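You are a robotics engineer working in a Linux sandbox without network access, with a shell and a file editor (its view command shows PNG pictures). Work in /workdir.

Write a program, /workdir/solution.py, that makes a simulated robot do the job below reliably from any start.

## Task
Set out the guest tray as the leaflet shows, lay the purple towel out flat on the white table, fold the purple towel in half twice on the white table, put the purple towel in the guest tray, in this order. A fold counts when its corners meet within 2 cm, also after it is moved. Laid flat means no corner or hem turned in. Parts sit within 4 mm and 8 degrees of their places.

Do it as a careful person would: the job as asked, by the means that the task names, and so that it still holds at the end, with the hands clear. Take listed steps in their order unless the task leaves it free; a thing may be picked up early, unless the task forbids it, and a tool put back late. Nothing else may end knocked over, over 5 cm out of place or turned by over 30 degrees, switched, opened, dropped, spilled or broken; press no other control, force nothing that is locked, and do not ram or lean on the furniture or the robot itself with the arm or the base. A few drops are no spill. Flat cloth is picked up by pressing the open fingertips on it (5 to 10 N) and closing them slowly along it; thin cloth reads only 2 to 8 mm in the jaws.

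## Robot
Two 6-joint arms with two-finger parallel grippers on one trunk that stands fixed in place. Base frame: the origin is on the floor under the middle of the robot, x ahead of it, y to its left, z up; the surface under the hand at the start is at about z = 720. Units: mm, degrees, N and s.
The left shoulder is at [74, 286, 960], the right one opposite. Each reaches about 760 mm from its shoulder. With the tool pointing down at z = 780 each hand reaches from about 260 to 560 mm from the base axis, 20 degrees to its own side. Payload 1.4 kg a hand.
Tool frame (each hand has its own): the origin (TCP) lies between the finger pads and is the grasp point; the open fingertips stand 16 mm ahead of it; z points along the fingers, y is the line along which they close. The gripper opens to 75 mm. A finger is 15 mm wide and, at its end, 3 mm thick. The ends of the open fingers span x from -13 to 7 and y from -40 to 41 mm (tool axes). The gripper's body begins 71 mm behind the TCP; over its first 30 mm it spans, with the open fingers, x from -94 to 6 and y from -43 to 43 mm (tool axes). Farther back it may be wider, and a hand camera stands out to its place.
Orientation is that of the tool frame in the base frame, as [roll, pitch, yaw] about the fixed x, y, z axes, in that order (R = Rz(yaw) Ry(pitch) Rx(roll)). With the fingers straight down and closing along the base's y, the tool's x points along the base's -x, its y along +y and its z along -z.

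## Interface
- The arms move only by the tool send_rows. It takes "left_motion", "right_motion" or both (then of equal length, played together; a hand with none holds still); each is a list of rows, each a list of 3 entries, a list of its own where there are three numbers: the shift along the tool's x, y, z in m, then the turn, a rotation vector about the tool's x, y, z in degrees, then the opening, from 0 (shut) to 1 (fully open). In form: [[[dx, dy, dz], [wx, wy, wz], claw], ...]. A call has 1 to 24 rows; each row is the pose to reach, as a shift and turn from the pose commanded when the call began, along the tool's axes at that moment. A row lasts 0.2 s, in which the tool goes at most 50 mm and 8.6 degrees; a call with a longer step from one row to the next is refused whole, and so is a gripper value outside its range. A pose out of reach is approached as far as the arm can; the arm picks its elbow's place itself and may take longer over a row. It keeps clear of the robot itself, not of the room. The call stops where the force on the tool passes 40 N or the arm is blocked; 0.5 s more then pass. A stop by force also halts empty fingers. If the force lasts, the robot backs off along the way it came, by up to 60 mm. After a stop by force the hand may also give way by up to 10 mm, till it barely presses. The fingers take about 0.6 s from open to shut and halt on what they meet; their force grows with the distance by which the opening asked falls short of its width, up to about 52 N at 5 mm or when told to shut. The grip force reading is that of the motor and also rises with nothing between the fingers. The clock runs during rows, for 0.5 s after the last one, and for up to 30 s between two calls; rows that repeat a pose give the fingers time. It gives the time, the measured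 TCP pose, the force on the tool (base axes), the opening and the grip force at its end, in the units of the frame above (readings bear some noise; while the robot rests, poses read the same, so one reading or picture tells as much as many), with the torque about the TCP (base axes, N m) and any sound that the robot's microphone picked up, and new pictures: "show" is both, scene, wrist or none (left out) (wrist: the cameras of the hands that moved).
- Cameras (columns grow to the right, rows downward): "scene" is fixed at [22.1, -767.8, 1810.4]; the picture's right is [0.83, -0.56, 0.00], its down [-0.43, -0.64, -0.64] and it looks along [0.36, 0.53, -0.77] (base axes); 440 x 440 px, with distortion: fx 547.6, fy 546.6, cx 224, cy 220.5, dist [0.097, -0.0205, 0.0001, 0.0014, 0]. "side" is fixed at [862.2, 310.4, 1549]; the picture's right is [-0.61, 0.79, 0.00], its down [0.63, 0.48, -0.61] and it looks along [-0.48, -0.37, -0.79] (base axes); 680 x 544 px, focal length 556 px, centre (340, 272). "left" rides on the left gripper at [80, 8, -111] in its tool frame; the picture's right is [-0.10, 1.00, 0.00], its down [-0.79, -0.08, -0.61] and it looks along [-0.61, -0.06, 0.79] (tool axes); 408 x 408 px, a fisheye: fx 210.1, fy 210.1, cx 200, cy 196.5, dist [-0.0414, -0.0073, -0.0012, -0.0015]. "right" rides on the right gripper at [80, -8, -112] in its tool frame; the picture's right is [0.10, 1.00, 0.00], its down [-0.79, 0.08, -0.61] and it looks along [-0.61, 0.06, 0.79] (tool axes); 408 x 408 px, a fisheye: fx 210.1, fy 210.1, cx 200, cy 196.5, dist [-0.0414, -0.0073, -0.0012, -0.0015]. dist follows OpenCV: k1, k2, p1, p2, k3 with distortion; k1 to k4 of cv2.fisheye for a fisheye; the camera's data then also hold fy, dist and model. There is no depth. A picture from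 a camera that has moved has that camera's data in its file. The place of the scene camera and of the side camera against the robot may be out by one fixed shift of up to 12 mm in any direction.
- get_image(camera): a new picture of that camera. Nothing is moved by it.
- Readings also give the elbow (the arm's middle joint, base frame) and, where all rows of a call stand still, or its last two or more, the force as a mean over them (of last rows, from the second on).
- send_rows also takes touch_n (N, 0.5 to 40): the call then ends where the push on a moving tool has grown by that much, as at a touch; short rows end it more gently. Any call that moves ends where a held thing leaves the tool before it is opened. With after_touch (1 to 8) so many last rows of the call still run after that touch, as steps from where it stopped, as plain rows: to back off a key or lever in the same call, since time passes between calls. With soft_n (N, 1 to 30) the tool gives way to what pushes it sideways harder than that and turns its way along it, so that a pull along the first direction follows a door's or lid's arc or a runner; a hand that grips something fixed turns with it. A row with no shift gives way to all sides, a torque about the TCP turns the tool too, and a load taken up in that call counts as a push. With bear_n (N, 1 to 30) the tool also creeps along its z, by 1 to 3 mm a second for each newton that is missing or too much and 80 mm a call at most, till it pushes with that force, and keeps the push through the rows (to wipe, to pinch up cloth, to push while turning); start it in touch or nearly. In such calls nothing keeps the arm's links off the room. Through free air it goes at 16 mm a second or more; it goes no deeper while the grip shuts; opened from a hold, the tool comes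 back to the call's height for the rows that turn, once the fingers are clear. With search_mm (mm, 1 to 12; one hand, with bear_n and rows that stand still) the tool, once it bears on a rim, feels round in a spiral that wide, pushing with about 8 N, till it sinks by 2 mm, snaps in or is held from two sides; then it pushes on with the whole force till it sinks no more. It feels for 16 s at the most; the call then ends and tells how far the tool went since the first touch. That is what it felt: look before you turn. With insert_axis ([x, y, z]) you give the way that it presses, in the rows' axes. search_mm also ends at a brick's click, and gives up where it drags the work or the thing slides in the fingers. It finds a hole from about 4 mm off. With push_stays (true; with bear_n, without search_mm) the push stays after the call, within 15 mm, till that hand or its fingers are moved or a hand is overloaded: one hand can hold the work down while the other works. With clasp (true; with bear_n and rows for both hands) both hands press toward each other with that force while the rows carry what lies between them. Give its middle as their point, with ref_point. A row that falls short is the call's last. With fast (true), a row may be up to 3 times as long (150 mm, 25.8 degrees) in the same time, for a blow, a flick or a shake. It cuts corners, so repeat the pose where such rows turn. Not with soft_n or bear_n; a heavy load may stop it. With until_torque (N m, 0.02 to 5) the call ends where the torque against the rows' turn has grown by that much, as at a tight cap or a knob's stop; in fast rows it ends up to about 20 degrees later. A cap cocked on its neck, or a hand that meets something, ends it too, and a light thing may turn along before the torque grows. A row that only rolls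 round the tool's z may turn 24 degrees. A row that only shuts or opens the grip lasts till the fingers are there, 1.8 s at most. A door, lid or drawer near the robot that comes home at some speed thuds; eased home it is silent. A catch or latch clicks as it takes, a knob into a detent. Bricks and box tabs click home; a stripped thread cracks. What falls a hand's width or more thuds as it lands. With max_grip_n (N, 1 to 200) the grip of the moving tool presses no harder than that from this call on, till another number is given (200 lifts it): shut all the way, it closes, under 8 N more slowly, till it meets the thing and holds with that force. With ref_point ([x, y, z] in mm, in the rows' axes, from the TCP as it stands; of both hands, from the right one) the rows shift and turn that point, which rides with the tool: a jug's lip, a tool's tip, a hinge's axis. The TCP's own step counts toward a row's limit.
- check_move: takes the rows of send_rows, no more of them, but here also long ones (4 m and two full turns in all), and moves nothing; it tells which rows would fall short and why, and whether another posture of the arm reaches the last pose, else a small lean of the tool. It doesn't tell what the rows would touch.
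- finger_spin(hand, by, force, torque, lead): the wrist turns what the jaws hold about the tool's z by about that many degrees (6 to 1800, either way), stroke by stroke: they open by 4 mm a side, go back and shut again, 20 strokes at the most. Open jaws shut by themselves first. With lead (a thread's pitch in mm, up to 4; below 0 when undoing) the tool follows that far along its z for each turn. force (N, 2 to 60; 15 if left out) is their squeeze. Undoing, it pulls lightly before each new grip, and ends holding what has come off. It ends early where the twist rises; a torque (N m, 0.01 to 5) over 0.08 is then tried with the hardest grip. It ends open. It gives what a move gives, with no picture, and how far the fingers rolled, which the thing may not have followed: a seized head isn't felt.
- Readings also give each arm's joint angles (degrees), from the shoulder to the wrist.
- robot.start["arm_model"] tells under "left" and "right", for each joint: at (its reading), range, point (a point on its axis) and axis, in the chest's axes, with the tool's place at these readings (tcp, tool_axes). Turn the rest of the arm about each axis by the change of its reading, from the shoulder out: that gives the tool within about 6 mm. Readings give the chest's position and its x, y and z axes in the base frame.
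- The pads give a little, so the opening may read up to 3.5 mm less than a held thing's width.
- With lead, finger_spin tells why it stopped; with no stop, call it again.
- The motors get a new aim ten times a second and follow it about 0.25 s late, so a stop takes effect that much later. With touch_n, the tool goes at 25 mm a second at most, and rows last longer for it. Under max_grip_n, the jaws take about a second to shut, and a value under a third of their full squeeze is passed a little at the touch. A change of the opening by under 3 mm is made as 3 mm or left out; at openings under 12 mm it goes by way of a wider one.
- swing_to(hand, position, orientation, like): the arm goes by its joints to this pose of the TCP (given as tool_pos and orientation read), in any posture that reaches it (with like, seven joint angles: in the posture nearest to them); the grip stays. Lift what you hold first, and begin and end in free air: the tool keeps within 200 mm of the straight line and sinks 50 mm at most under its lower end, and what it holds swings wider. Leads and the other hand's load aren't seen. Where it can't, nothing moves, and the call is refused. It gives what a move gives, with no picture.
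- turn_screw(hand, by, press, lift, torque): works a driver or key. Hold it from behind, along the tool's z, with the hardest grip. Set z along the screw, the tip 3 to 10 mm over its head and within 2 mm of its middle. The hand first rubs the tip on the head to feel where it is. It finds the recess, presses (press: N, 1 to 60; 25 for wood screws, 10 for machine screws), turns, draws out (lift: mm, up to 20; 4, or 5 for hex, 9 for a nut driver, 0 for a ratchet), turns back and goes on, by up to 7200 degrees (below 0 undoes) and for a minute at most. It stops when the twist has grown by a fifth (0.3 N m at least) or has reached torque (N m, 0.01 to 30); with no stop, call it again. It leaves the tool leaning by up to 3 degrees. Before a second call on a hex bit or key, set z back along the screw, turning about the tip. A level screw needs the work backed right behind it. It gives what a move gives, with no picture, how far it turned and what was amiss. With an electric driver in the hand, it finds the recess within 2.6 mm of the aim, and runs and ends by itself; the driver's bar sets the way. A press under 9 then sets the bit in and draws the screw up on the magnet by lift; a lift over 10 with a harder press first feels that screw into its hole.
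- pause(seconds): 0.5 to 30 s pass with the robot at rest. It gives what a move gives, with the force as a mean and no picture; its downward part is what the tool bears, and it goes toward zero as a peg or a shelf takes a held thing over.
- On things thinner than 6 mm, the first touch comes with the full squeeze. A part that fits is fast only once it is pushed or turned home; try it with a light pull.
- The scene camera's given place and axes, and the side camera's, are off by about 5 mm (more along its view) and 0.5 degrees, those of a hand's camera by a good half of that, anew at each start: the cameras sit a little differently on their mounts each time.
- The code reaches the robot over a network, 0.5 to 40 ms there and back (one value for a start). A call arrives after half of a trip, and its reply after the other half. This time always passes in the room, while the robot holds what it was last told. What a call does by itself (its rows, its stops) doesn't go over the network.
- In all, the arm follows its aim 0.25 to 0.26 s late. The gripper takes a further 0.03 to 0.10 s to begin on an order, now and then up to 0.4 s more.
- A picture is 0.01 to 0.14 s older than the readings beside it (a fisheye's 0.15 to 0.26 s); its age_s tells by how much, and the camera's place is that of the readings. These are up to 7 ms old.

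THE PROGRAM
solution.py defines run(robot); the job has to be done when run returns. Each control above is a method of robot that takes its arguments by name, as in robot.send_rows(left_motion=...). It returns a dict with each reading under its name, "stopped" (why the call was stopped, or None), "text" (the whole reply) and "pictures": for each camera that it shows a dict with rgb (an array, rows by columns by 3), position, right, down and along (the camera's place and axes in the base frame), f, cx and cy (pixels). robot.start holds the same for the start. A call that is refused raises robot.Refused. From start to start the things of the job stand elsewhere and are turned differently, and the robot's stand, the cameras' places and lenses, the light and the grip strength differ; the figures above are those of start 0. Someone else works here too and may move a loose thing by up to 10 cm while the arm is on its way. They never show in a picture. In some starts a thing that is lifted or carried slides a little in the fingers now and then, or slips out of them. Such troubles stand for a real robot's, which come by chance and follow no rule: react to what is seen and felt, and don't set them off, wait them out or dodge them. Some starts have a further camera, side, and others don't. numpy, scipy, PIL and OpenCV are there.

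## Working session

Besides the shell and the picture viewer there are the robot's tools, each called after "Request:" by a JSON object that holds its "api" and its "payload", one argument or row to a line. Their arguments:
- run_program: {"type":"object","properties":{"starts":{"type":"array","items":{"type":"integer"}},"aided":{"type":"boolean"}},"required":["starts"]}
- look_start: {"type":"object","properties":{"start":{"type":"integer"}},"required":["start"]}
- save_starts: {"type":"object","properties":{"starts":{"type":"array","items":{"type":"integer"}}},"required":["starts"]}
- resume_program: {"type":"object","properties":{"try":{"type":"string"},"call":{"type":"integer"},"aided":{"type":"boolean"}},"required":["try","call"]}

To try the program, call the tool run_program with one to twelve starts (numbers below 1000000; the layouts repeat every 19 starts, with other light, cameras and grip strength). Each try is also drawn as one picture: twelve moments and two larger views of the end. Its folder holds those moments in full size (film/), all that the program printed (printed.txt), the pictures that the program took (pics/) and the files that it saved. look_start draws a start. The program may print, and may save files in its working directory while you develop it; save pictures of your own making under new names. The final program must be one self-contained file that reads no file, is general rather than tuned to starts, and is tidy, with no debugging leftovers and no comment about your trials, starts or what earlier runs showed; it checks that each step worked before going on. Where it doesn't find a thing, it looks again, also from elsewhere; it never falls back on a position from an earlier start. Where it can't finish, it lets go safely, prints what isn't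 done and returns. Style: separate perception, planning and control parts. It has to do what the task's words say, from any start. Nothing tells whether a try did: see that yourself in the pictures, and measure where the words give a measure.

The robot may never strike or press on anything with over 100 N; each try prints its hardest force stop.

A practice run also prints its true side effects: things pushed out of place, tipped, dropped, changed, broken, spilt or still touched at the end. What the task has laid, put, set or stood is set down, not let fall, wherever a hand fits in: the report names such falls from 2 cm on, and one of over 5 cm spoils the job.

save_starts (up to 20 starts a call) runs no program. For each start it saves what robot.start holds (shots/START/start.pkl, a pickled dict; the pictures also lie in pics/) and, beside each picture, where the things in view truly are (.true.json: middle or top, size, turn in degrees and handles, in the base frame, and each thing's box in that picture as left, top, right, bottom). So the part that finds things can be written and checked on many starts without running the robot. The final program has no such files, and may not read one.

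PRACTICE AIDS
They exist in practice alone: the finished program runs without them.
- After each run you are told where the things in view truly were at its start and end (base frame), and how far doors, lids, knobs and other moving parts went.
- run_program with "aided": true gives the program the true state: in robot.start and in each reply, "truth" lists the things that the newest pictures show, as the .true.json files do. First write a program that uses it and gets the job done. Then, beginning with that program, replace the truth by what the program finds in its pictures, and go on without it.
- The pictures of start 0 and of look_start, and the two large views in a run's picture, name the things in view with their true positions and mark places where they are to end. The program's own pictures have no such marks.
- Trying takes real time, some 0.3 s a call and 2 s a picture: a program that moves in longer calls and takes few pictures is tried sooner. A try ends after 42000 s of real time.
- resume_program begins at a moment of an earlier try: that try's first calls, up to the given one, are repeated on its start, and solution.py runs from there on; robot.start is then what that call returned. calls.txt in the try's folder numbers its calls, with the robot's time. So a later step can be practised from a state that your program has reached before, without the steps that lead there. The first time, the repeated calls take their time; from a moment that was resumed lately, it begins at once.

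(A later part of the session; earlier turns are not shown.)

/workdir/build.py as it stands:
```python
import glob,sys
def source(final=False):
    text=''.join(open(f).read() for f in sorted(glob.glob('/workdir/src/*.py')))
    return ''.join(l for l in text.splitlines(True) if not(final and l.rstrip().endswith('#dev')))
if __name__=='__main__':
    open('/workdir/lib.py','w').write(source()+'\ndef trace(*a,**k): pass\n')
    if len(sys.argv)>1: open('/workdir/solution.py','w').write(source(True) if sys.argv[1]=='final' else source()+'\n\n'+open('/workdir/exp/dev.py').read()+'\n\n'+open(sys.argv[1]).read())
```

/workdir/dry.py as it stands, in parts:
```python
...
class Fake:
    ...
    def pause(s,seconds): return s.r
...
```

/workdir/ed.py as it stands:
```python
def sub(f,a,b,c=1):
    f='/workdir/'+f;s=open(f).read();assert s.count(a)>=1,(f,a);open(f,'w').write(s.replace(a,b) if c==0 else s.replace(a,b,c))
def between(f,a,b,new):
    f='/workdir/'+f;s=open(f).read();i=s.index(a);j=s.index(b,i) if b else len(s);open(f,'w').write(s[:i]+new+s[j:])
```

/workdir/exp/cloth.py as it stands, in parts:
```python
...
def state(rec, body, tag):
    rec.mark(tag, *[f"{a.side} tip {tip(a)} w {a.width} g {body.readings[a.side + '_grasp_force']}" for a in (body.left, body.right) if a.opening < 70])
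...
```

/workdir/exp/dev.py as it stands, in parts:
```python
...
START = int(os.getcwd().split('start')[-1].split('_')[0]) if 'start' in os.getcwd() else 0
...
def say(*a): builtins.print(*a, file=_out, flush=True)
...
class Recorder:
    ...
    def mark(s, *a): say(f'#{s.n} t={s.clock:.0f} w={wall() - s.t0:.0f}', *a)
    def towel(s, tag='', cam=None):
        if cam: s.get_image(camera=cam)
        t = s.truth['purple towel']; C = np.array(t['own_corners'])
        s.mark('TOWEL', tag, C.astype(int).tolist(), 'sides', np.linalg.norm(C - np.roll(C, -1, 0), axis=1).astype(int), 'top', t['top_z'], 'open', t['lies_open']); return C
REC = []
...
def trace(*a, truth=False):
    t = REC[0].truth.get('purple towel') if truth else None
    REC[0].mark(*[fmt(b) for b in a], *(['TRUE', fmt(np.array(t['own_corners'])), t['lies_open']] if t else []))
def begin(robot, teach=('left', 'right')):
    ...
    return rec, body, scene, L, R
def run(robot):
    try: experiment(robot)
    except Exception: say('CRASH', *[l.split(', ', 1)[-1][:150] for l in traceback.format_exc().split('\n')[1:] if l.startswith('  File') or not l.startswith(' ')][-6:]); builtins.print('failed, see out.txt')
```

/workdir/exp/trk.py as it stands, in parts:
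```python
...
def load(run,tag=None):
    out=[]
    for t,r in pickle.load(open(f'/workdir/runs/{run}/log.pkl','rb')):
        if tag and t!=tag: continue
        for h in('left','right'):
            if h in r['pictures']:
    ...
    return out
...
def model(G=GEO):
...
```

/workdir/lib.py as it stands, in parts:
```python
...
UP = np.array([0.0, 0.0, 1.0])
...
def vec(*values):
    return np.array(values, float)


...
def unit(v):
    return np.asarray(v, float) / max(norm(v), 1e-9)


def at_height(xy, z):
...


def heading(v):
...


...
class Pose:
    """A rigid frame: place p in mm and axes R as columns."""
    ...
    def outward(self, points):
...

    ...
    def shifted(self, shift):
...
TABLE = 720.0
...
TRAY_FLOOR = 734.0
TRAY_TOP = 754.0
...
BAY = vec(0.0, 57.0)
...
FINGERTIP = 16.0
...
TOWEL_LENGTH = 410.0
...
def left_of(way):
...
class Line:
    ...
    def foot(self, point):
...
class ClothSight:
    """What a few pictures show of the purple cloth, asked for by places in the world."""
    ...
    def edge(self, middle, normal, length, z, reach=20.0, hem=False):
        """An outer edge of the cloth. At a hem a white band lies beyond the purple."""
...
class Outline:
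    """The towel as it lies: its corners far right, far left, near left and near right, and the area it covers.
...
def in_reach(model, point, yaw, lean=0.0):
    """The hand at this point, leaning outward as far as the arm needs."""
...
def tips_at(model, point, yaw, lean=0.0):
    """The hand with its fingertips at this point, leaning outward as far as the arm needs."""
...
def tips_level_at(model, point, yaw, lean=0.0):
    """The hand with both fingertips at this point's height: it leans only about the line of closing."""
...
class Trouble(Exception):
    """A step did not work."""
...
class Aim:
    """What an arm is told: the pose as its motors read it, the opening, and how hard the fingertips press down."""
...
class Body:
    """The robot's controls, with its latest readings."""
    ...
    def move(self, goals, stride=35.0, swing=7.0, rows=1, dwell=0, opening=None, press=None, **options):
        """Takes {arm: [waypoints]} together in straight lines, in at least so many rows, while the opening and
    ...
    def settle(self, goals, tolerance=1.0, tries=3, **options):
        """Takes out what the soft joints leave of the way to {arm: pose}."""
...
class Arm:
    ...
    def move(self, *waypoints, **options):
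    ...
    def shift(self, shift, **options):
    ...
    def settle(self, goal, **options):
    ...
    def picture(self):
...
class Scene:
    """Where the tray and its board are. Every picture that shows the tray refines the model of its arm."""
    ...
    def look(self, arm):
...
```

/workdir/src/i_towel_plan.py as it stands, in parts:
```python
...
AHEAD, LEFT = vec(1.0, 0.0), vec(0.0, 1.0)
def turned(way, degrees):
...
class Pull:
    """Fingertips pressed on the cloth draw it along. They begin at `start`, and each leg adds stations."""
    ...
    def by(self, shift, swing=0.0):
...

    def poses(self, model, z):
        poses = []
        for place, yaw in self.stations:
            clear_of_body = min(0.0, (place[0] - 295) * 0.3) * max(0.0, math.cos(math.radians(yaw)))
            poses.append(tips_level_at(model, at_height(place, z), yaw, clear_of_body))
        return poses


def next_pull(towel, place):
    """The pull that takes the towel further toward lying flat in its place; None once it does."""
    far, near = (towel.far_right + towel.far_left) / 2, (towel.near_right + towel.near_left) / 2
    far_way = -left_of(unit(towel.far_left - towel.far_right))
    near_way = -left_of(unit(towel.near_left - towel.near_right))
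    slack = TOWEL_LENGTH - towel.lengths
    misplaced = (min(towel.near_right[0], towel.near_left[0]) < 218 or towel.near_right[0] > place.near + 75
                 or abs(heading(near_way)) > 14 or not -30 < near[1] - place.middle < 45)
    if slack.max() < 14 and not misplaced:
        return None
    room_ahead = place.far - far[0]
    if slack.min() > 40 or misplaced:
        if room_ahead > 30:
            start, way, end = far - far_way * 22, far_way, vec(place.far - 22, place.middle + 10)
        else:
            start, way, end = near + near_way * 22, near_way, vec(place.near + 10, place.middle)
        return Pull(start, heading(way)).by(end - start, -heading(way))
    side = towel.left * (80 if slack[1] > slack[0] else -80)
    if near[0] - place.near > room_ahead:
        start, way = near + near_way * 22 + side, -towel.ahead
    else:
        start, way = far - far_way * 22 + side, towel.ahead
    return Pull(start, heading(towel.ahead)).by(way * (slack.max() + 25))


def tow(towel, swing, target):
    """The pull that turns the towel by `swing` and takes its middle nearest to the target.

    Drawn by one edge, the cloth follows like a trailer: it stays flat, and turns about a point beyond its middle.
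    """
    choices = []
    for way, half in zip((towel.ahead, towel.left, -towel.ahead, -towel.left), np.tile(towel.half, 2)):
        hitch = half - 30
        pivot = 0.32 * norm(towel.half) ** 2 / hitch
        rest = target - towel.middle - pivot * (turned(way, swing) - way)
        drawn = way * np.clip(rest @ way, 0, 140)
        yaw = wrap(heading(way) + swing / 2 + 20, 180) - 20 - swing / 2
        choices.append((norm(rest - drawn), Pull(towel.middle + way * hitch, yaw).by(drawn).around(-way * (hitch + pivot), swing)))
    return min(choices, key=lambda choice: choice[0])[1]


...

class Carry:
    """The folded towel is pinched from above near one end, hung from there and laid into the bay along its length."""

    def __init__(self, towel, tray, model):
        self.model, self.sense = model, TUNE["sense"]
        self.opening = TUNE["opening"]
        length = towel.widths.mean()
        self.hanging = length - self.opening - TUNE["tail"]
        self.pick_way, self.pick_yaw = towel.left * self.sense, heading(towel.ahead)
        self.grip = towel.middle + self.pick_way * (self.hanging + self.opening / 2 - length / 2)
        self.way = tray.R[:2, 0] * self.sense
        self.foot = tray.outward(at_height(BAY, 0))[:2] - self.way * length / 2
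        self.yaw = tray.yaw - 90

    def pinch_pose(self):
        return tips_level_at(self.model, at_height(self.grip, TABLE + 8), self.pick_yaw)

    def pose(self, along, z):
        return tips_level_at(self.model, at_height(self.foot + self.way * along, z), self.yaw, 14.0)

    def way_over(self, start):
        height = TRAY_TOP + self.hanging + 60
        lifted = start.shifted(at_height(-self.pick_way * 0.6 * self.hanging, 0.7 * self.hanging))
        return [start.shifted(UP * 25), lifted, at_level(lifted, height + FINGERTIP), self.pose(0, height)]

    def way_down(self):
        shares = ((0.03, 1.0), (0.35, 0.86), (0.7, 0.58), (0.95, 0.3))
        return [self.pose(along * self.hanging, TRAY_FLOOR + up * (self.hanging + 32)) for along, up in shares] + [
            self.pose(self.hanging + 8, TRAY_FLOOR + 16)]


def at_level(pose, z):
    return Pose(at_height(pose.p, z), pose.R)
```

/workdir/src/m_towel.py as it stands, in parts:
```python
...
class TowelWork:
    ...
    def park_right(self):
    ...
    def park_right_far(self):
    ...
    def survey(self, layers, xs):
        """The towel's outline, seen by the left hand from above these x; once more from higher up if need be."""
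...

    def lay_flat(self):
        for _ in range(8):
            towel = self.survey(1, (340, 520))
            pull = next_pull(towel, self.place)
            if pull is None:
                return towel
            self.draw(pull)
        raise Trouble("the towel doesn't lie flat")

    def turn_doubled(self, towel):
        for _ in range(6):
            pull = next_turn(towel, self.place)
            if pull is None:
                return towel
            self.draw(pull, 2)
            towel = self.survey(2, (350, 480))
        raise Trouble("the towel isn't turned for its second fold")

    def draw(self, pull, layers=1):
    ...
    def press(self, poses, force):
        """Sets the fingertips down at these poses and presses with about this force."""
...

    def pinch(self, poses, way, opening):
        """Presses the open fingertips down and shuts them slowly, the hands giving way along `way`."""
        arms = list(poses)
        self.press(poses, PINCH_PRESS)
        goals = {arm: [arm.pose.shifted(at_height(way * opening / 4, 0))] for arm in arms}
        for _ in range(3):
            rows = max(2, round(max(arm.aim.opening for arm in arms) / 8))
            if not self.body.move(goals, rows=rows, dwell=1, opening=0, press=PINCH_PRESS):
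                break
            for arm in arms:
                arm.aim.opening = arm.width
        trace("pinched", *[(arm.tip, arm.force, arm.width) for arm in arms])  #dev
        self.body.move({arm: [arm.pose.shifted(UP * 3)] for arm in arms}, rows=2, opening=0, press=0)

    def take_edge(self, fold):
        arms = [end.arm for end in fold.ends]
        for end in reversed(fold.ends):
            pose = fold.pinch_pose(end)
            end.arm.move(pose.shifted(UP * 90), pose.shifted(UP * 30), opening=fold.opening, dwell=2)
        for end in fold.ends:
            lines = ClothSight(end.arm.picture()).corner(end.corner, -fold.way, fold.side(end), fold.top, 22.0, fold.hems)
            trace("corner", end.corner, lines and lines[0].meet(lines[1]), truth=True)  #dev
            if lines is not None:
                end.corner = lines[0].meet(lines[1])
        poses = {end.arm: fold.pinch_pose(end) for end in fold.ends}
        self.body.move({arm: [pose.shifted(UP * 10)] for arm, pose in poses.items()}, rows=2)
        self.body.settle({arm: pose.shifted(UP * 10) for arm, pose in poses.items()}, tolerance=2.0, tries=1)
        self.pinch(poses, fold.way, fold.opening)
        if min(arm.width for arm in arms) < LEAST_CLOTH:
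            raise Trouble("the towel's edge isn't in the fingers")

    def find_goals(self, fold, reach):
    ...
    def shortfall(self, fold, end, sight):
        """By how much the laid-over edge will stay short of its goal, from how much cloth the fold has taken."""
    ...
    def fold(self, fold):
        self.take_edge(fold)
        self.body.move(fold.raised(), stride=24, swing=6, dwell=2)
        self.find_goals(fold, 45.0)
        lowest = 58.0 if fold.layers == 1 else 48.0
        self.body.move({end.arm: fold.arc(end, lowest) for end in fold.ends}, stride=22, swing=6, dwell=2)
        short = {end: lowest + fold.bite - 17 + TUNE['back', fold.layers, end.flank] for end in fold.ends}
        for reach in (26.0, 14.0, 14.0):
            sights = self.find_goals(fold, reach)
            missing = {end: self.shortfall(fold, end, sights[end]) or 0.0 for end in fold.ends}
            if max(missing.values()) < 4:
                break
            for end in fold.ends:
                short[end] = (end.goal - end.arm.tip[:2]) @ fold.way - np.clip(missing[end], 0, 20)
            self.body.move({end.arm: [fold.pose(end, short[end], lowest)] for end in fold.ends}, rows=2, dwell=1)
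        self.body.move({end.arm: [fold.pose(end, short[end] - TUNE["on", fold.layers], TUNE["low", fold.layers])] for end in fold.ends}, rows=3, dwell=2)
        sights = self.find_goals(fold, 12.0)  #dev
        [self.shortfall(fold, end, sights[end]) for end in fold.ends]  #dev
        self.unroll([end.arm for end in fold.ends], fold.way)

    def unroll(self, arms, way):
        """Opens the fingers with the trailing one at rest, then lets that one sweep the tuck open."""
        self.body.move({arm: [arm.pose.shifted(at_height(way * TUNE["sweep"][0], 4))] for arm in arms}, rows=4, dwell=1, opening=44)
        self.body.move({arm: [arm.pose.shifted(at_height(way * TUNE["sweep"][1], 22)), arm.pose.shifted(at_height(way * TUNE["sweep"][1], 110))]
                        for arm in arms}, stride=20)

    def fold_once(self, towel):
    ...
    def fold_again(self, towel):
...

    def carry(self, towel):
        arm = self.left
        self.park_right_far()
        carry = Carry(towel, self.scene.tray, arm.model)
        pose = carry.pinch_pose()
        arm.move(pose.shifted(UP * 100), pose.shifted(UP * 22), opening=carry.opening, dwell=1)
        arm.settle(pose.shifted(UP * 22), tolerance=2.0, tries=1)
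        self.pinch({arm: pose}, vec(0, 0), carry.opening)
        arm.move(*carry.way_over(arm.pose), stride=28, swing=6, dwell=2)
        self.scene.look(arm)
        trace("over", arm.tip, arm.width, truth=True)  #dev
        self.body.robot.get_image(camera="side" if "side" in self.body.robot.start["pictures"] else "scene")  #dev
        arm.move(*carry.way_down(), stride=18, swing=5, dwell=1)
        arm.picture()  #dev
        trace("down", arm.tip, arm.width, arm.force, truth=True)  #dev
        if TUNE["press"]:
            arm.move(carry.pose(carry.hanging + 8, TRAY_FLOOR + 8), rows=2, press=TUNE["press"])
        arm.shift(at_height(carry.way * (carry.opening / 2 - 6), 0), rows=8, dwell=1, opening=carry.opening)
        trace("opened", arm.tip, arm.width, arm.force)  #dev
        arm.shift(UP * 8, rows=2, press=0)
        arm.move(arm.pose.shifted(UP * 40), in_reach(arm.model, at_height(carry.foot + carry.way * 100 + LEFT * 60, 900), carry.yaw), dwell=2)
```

```bash
cd /workdir && cat > tmp/ed1.py <<'E'
from ed import *
f='src/i_towel_plan.py'
between(f,'    def poses(self, model, z):','def tow(','''    def poses(self, model, z):
        poses = []
        for place, yaw in self.stations:
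            clear_of_body = min(0.0, (place[0] - 295) * 0.3) * max(0.0, math.cos(math.radians(yaw)))
            poses.append(tips_level_at(model, at_height(place, z), yaw, clear_of_body))
        return poses

    def room(self, model):
        return min(model.room(pose) for pose in self.poses(model, TABLE))


def flattening_pulls(towel, place):
    """Pulls that take the towel further toward lying flat in its place, the best first; none once it does."""
    far, near = (towel.far_right + towel.far_left) / 2, (towel.near_right + towel.near_left) / 2
    far_way = -left_of(unit(towel.far_left - towel.far_right))
    near_way = -left_of(unit(towel.near_left - towel.near_right))
    slack = TOWEL_LENGTH - towel.lengths
    misplaced = (min(towel.near_right[0], towel.near_left[0]) < 218 or towel.near_right[0] > place.near + 75
                 or abs(heading(near_way)) > 14 or not -30 < near[1] - place.middle < 45)
    if slack.max() < 14 and not misplaced:
        return []
    room_ahead = place.far - far[0]
    if slack.min() > 40 or misplaced:
        ends = [(far - far_way * 22, far_way, vec(place.far - 22, place.middle + 10)),
                (near + near_way * 22, near_way, vec(place.near + 10, place.middle))]
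        return [Pull(start, heading(way)).by(end - start, -heading(way)) for start, way, end in ends[room_ahead < 30:]]
    ends = [(near + near_way * 22, -towel.ahead), (far - far_way * 22, towel.ahead)]
    side = towel.left * (1 if slack[1] > slack[0] else -1)
    return [Pull(start + side * aside, heading(towel.ahead)).by(way * (slack.max() + 25))
            for aside in (80, 40) for start, way in (ends if near[0] - place.near > room_ahead else ends[::-1])]


''')
between(f,'class Carry:','def at_level','''class Carry:
    """The folded towel is pinched from above near its hems, hung from there and laid into the bay along its length.

    The finger next to the hems stands still as the other one gathers the cloth, so the corners keep their places.
    """

    def __init__(self, towel, tray, model):
        self.model = model
        self.opening, self.tail = TUNE["opening"], TUNE["tail"]
        self.hanging = TOWEL_LENGTH / 2 - self.opening - self.tail + 12
        self.pick_way, self.pick_yaw = -towel.left, heading(towel.ahead)
        self.hem = (towel.far_right + towel.near_right) / 2 + towel.ahead * TUNE["across"]
        self.way, self.yaw = -tray.R[:2, 0], tray.yaw - 90
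        self.foot = tray.outward(at_height(BAY + vec(TOWEL_LENGTH / 4, 8 - TUNE["across"]), 0))[:2]
        upright = tips_level_at(model, at_height(self.foot + self.way * self.hanging, TRAY_FLOOR), self.yaw, 10.0)
        self.lean = math.degrees(math.acos(-upright.R[2, 2]))

    def pinch_pose(self):
        middle = self.hem - self.pick_way * (self.tail + self.opening / 2)
        return tips_level_at(self.model, at_height(middle, TABLE + 8), self.pick_yaw, self.lean)

    def pose(self, along, z):
        return tips_at(self.model, at_height(self.foot + self.way * along, z), self.yaw, self.lean)

    def way_over(self, start):
        height = TRAY_TOP + self.hanging + 50
        lifted = start.shifted(at_height(-self.pick_way * 0.5 * self.hanging, 0.75 * self.hanging))
        return [start.shifted(UP * 25), lifted, at_level(lifted, height + FINGERTIP), self.pose(20, height)]

    def way_down(self):
        """Draws the cloth out along the floor, and comes down backward so that the hems turn outward."""
        shares = ((0.15, 1.0), (0.4, 0.86), (0.72, 0.6))
        return [self.pose(along * self.hanging, TRAY_FLOOR + up * (self.hanging + 26)) for along, up in shares] + [
            self.pose(self.hanging + 6, TRAY_FLOOR + 48)]

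    def landing(self):
        return self.pose(self.hanging + 6 - TUNE["return"], TRAY_FLOOR + 14)


''')
f='src/m_towel.py'
between(f,'    def lay_flat(self):','    def turn_doubled','''    def lay_flat(self):
        for _ in range(8):
            towel = self.survey(1, (340, 520))
            pulls = flattening_pulls(towel, self.place)
            if not pulls:
                return towel
            self.draw(next((pull for pull in pulls if pull.room(self.left.model) > 3), pulls[-1]))
        raise Trouble("the towel doesn't lie flat")

''')
sub(f,'''    def pinch(self, poses, way, opening):
        """Presses the open fingertips down and shuts them slowly, the hands giving way along `way`."""''','''    def pinch(self, poses, shift):
        """Presses the open fingertips down and shuts them slowly, while the hands move by `shift`."""''')
sub(f,'at_height(way * opening / 4, 0)','at_height(shift, 0)')
sub(f,'self.pinch(poses, fold.way, fold.opening)','self.pinch(poses, fold.way * fold.opening / 4)')
between(f,"        self.body.move({end.arm: [fold.pose(end, short[end] - TUNE[\"on\"","    def unroll",'''        if fold.layers == 2:
            short = {end: TUNE["tip", end.flank] + TUNE["on", 2] for end in fold.ends}
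        self.body.move({end.arm: [fold.pose(end, short[end] - TUNE["on", fold.layers], TUNE["low", fold.layers])] for end in fold.ends}, rows=3, dwell=2)
        pinned = fold.layers == 2 and TUNE["pin"]
        if pinned:
            self.press({end.arm: fold.pose(end, short[end] - TUNE["on", fold.layers], 3.0) for end in fold.ends}, TUNE["pin"])
        sights = self.find_goals(fold, 12.0)  #dev
        [self.shortfall(fold, end, sights[end]) for end in fold.ends]  #dev
        if pinned:
            arms = [end.arm for end in fold.ends]
            self.body.move({arm: [arm.pose.shifted(at_height(fold.way * 26, 0))] for arm in arms}, rows=5, dwell=2, opening=60)
            self.find_goals(fold, 12.0)  #dev
            self.body.move({arm: [arm.pose.shifted(UP * 14)] for arm in arms}, rows=2, press=0)
            self.body.move({arm: [arm.pose.shifted(at_height(fold.way * 22, 16)), arm.pose.shifted(at_height(fold.way * 22, 110))] for arm in arms}, stride=20)
            return
        self.unroll([end.arm for end in fold.ends], fold.way)

''')
between(f,'    def carry(self, towel):',None,'''    def carry(self, towel):
        arm = self.left
        self.park_right_far()
        carry = Carry(towel, self.scene.tray, arm.model)
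        pose = carry.pinch_pose()
        arm.move(pose.shifted(UP * 100), pose.shifted(UP * 50), opening=carry.opening, dwell=2)
        hem = ClothSight(arm.picture()).edge(carry.hem, carry.pick_way, 60.0, TABLE + 28, 24.0, hem=True)
        trace("hem", carry.hem, hem and hem.foot(carry.hem), truth=True)  #dev
        if hem is not None:
            carry.hem = hem.foot(carry.hem)
        pose = carry.pinch_pose()
        arm.move(pose.shifted(UP * 32), dwell=1)
        arm.settle(pose.shifted(UP * 32), tolerance=2.0, tries=1)
        self.pinch({arm: pose}, carry.pick_way * (carry.opening / 2 - 7))
        arm.picture()  #dev
        trace("held", arm.tip, arm.width, truth=True)  #dev
        arm.move(*carry.way_over(arm.pose), stride=28, swing=6, dwell=2)
        self.scene.look(arm)
        trace("over", arm.tip, arm.width, truth=True)  #dev
        arm.move(*carry.way_down(), stride=18, swing=5, dwell=1)
        arm.picture()  #dev
        trace("down", arm.tip, arm.width, arm.force, truth=True)  #dev
        arm.move(carry.landing(), rows=4, dwell=1)
        self.press({arm: at_level(carry.landing(), carry.landing().p[2] - 6)}, TUNE["press"])
        arm.picture()  #dev
        trace("landed", arm.tip, arm.width, arm.force, truth=True)  #dev
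        arm.shift(at_height(carry.way * (carry.opening / 2 - 6), 0), rows=8, dwell=1, opening=carry.opening)
        trace("opened", arm.tip, arm.width, arm.force)  #dev
        arm.shift(UP * 8, rows=2, press=0)
        arm.move(arm.pose.shifted(UP * 40), in_reach(arm.model, at_height(carry.foot + carry.way * 140 + LEFT * 20, 900), 0.0), opening=0, dwell=2)
''')
sub('exp/dev.py','    def towel(s,','''    def state(s, body, scene):
        pickle.dump(dict(n=s.n, tray=(scene.tray.p, scene.tray.R), board=(scene.board.p, scene.board.R), truth=s.truth, start={k: v for k, v in s.start.items()},
                         **{a.side: (a.aim.pose.p, a.aim.pose.R, a.aim.opening, a.aim.press, a.aim.slack, a.model.errors, a.model.sightings, a.mount.p, a.mount.R) for a in (body.left, body.right)}), open(f'state{s.n}.pkl', 'wb'))
    def towel(s,''')
sub('exp/dev.py','def run(robot):','''def resumed(robot, path):
    S = pickle.load(open(path, 'rb')); now = robot.start; rec = Recorder(robot); REC[:] = [rec]; rec.start = S['start']; rec.truth = {**S['truth'], **rec.truth}; rec.fake = False
    body = Body(rec); scene = Scene(body); scene.tray = Pose(*S['tray']); scene.board = Pose(*S['board'])
    for a in (body.left, body.right):
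        v = S[a.side]; a.aim = Aim(Pose(v[0], v[1]), *v[2:5]); a.model.errors, a.model.sightings, a.mount = v[5], v[6], Pose(v[7], v[8])
    body.pause(0.5)
    return rec, body, scene, body.left, body.right
def run(robot):''')
E
python tmp/ed1.py
cat > exp/e16.py <<'E'
#        drift1 pin tipR tipL | opening tail across return
TABLEV={2:(14,4,60,52,66,18,0,15),3:(14,4,68,58,75,18,0,15),7:(14,4,52,44,66,8,0,15),9:(14,4,60,48,75,8,15,15),16:(8,4,68,56,66,18,15,15),0:(8,4,60,52,75,25,0,15),
 5:(20,4,60,52,66,18,0,0),15:(20,4,68,58,75,15,15,25),1:(14,0,62,52,66,-8,0,0),12:(20,0,66,52,75,15,0,25),17:(14,0,66,54,75,-8,15,0),18:(8,0,60,48,66,12,0,25)}
v=TABLEV.get(START%19,TABLEV[2])
TUNE={("on",1):14,("on",2):12,("low",1):14,("low",2):14,"sweep":(22,15),('bite',1):30,('bite',2):42,('outside',1):18,('outside',2):18,'press':4,'opening':v[4]*1.,'tail':v[5],'across':v[6],'return':v[7],'leans':(25,-20),('stripe',1):10,('stripe',-1):1,
 ('drift',1):v[0],('drift',2):-4,('back',1,1):0,('back',1,-1):0,('back',2,-1):12,('back',2,1):4,'pin':v[1],('tip',-1):v[2],('tip',1):v[3]}
def closeup(w,t,rec):
    R=w.right;c=t.far_right
    w.left.move(in_reach(w.left.model,(380,w.place.middle+160,940),0.0))
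    R.move(tips_at(R.model,(c[0]-50,c[1]-40,830),90,30),tips_at(R.model,(c[0]-50,c[1]-30,772),90,38),opening=75,dwell=2);R.picture();rec.mark('closeup')
    w.park_right()
def experiment(robot):
    rec,body,scene,L,R=begin(robot)
    w=TowelWork(body,scene)
    if rec.fake:
        C=[np.array(rec.truth['purple towel']['own_corners'])[:,:2]];p=w.place
        def rect(c,hx,hy,h=0,hems=(True,False)): return Outline([np.array(c)+turned(vec(a*hx,b*hy),h) for a,b in((1,-1),(1,1),(-1,1),(-1,-1))],1,hems)
        seq=[Outline(C[0],1,(True,False)),rect((p.near+205,p.middle),205,135),rect((394,p.middle),102,135),rect((432,p.middle+90),102,135,-43),rect(p.turned,135,102,4,(False,True)),rect((392,p.turned[1]),68,102,0,(False,True))]
        if C[0][:2,0].mean()<p.far-30: seq.insert(1,rect((p.far-120,p.middle),120,135))
        globals()['find_towel']=lambda *a:seq.pop(0)
        ClothSight.corner=ClothSight.edge=ClothSight.stripe=lambda *a,**k:None;scene.look=lambda a:a.picture()
    say('variant',v,'yb',w.place.board_side)
    w.park_right()
    t=w.lay_flat();rec.towel('FLAT')
    t=w.fold_once(t);rec.towel('FOLD1')
    t=w.turn_doubled(t);rec.towel('TURNED');rec.state(body,scene)
    t=w.fold_again(t);rec.towel('FOLD2');rec.state(body,scene)
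    closeup(w,t,rec)
    w.carry(t);rec.towel('END','left');0
E
python build.py exp/e16.py && python dry.py 2 3 9 15 16 2>&1 | grep -v "^#\|^variant" | cut -c1-250
```

```text
===== 2
CRASH line 1448, in run line 1475, in experiment line 1214, in lay_flat line 785, in flattening_pulls TypeError: slice indices must be integers or None or have an __index__ method 
failed, see out.txt
===== 3
   LIMIT 12 right [-53.  -2.  98.  80.  90. -53.] [ 182. -519. 1014.]
CRASH line 1448, in run line 1475, in experiment line 1214, in lay_flat line 785, in flattening_pulls TypeError: slice indices must be integers or None or have an __index__ method 
failed, see out.txt
===== 9
   LIMIT 6 left [26. 56. 43. 69. 93. 32.] [504.  62. 885.]
CRASH line 1448, in run line 1475, in experiment line 1214, in lay_flat line 785, in flattening_pulls TypeError: slice indices must be integers or None or have an __index__ method 
failed, see out.txt
===== 15
   LIMIT 6 left [43. 55. 43. 67. 91. 80.] [431. -98. 902.]
CRASH line 1448, in run line 1475, in experiment line 1214, in lay_flat line 785, in flattening_pulls TypeError: slice indices must be integers or None or have an __index__ method 
failed, see out.txt
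===== 16
CRASH line 1448, in run line 1475, in experiment line 1214, in lay_flat line 785, in flattening_pulls TypeError: slice indices must be integers or None or have an __index__ method 
failed, see out.txt
```

```bash
cd /workdir && python - <<'E'
from ed import *
sub('src/i_towel_plan.py','ends[room_ahead < 30:]','ends[0 if room_ahead > 30 else 1:]')
E
python build.py exp/e16.py && python dry.py 2 3 9 15 16 2>&1 | grep -v "^#\|^variant" | cut -c1-250
```

```text
===== 2
   LIMIT 71 right [ 45.  65.  43.  53.  90. -45.] [474.  78. 817.]
===== 3
   LIMIT 12 right [-53.  -2.  98.  80.  90. -53.] [ 182. -519. 1014.]
   LIMIT 69 right [ 44.  71.  42.  62.  90. -46.] [449.  32. 767.]
   LIMIT 71 right [ 42.  65.  43.  60.  90. -48.] [476.  33. 816.]
===== 9
   LIMIT 6 left [26. 56. 43. 69. 93. 32.] [504.  62. 885.]
   LIMIT 50 right [ 66.  66.  42.  63.  86. -24.] [274. 165. 803.]
   LIMIT 69 right [ 53.  72.  43.  35.  91. -37.] [445. 171. 768.]
===== 15
   LIMIT 6 left [43. 55. 43. 67. 91. 80.] [431. -98. 902.]
   LIMIT 71 right [ 45.  69.  42.  55.  90. -45.] [469.  60. 783.]
===== 16
   LIMIT 84 right [ 53.  72.  42.  37.  91. -37.] [445. 165. 768.]
   LIMIT 86 right [ 51.  60.  43.  40.  90. -39.] [471. 165. 889.]
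   LIMIT 152 right [ 52.  79.  42.  41.  74. -39.] [387. 155. 694.]
```

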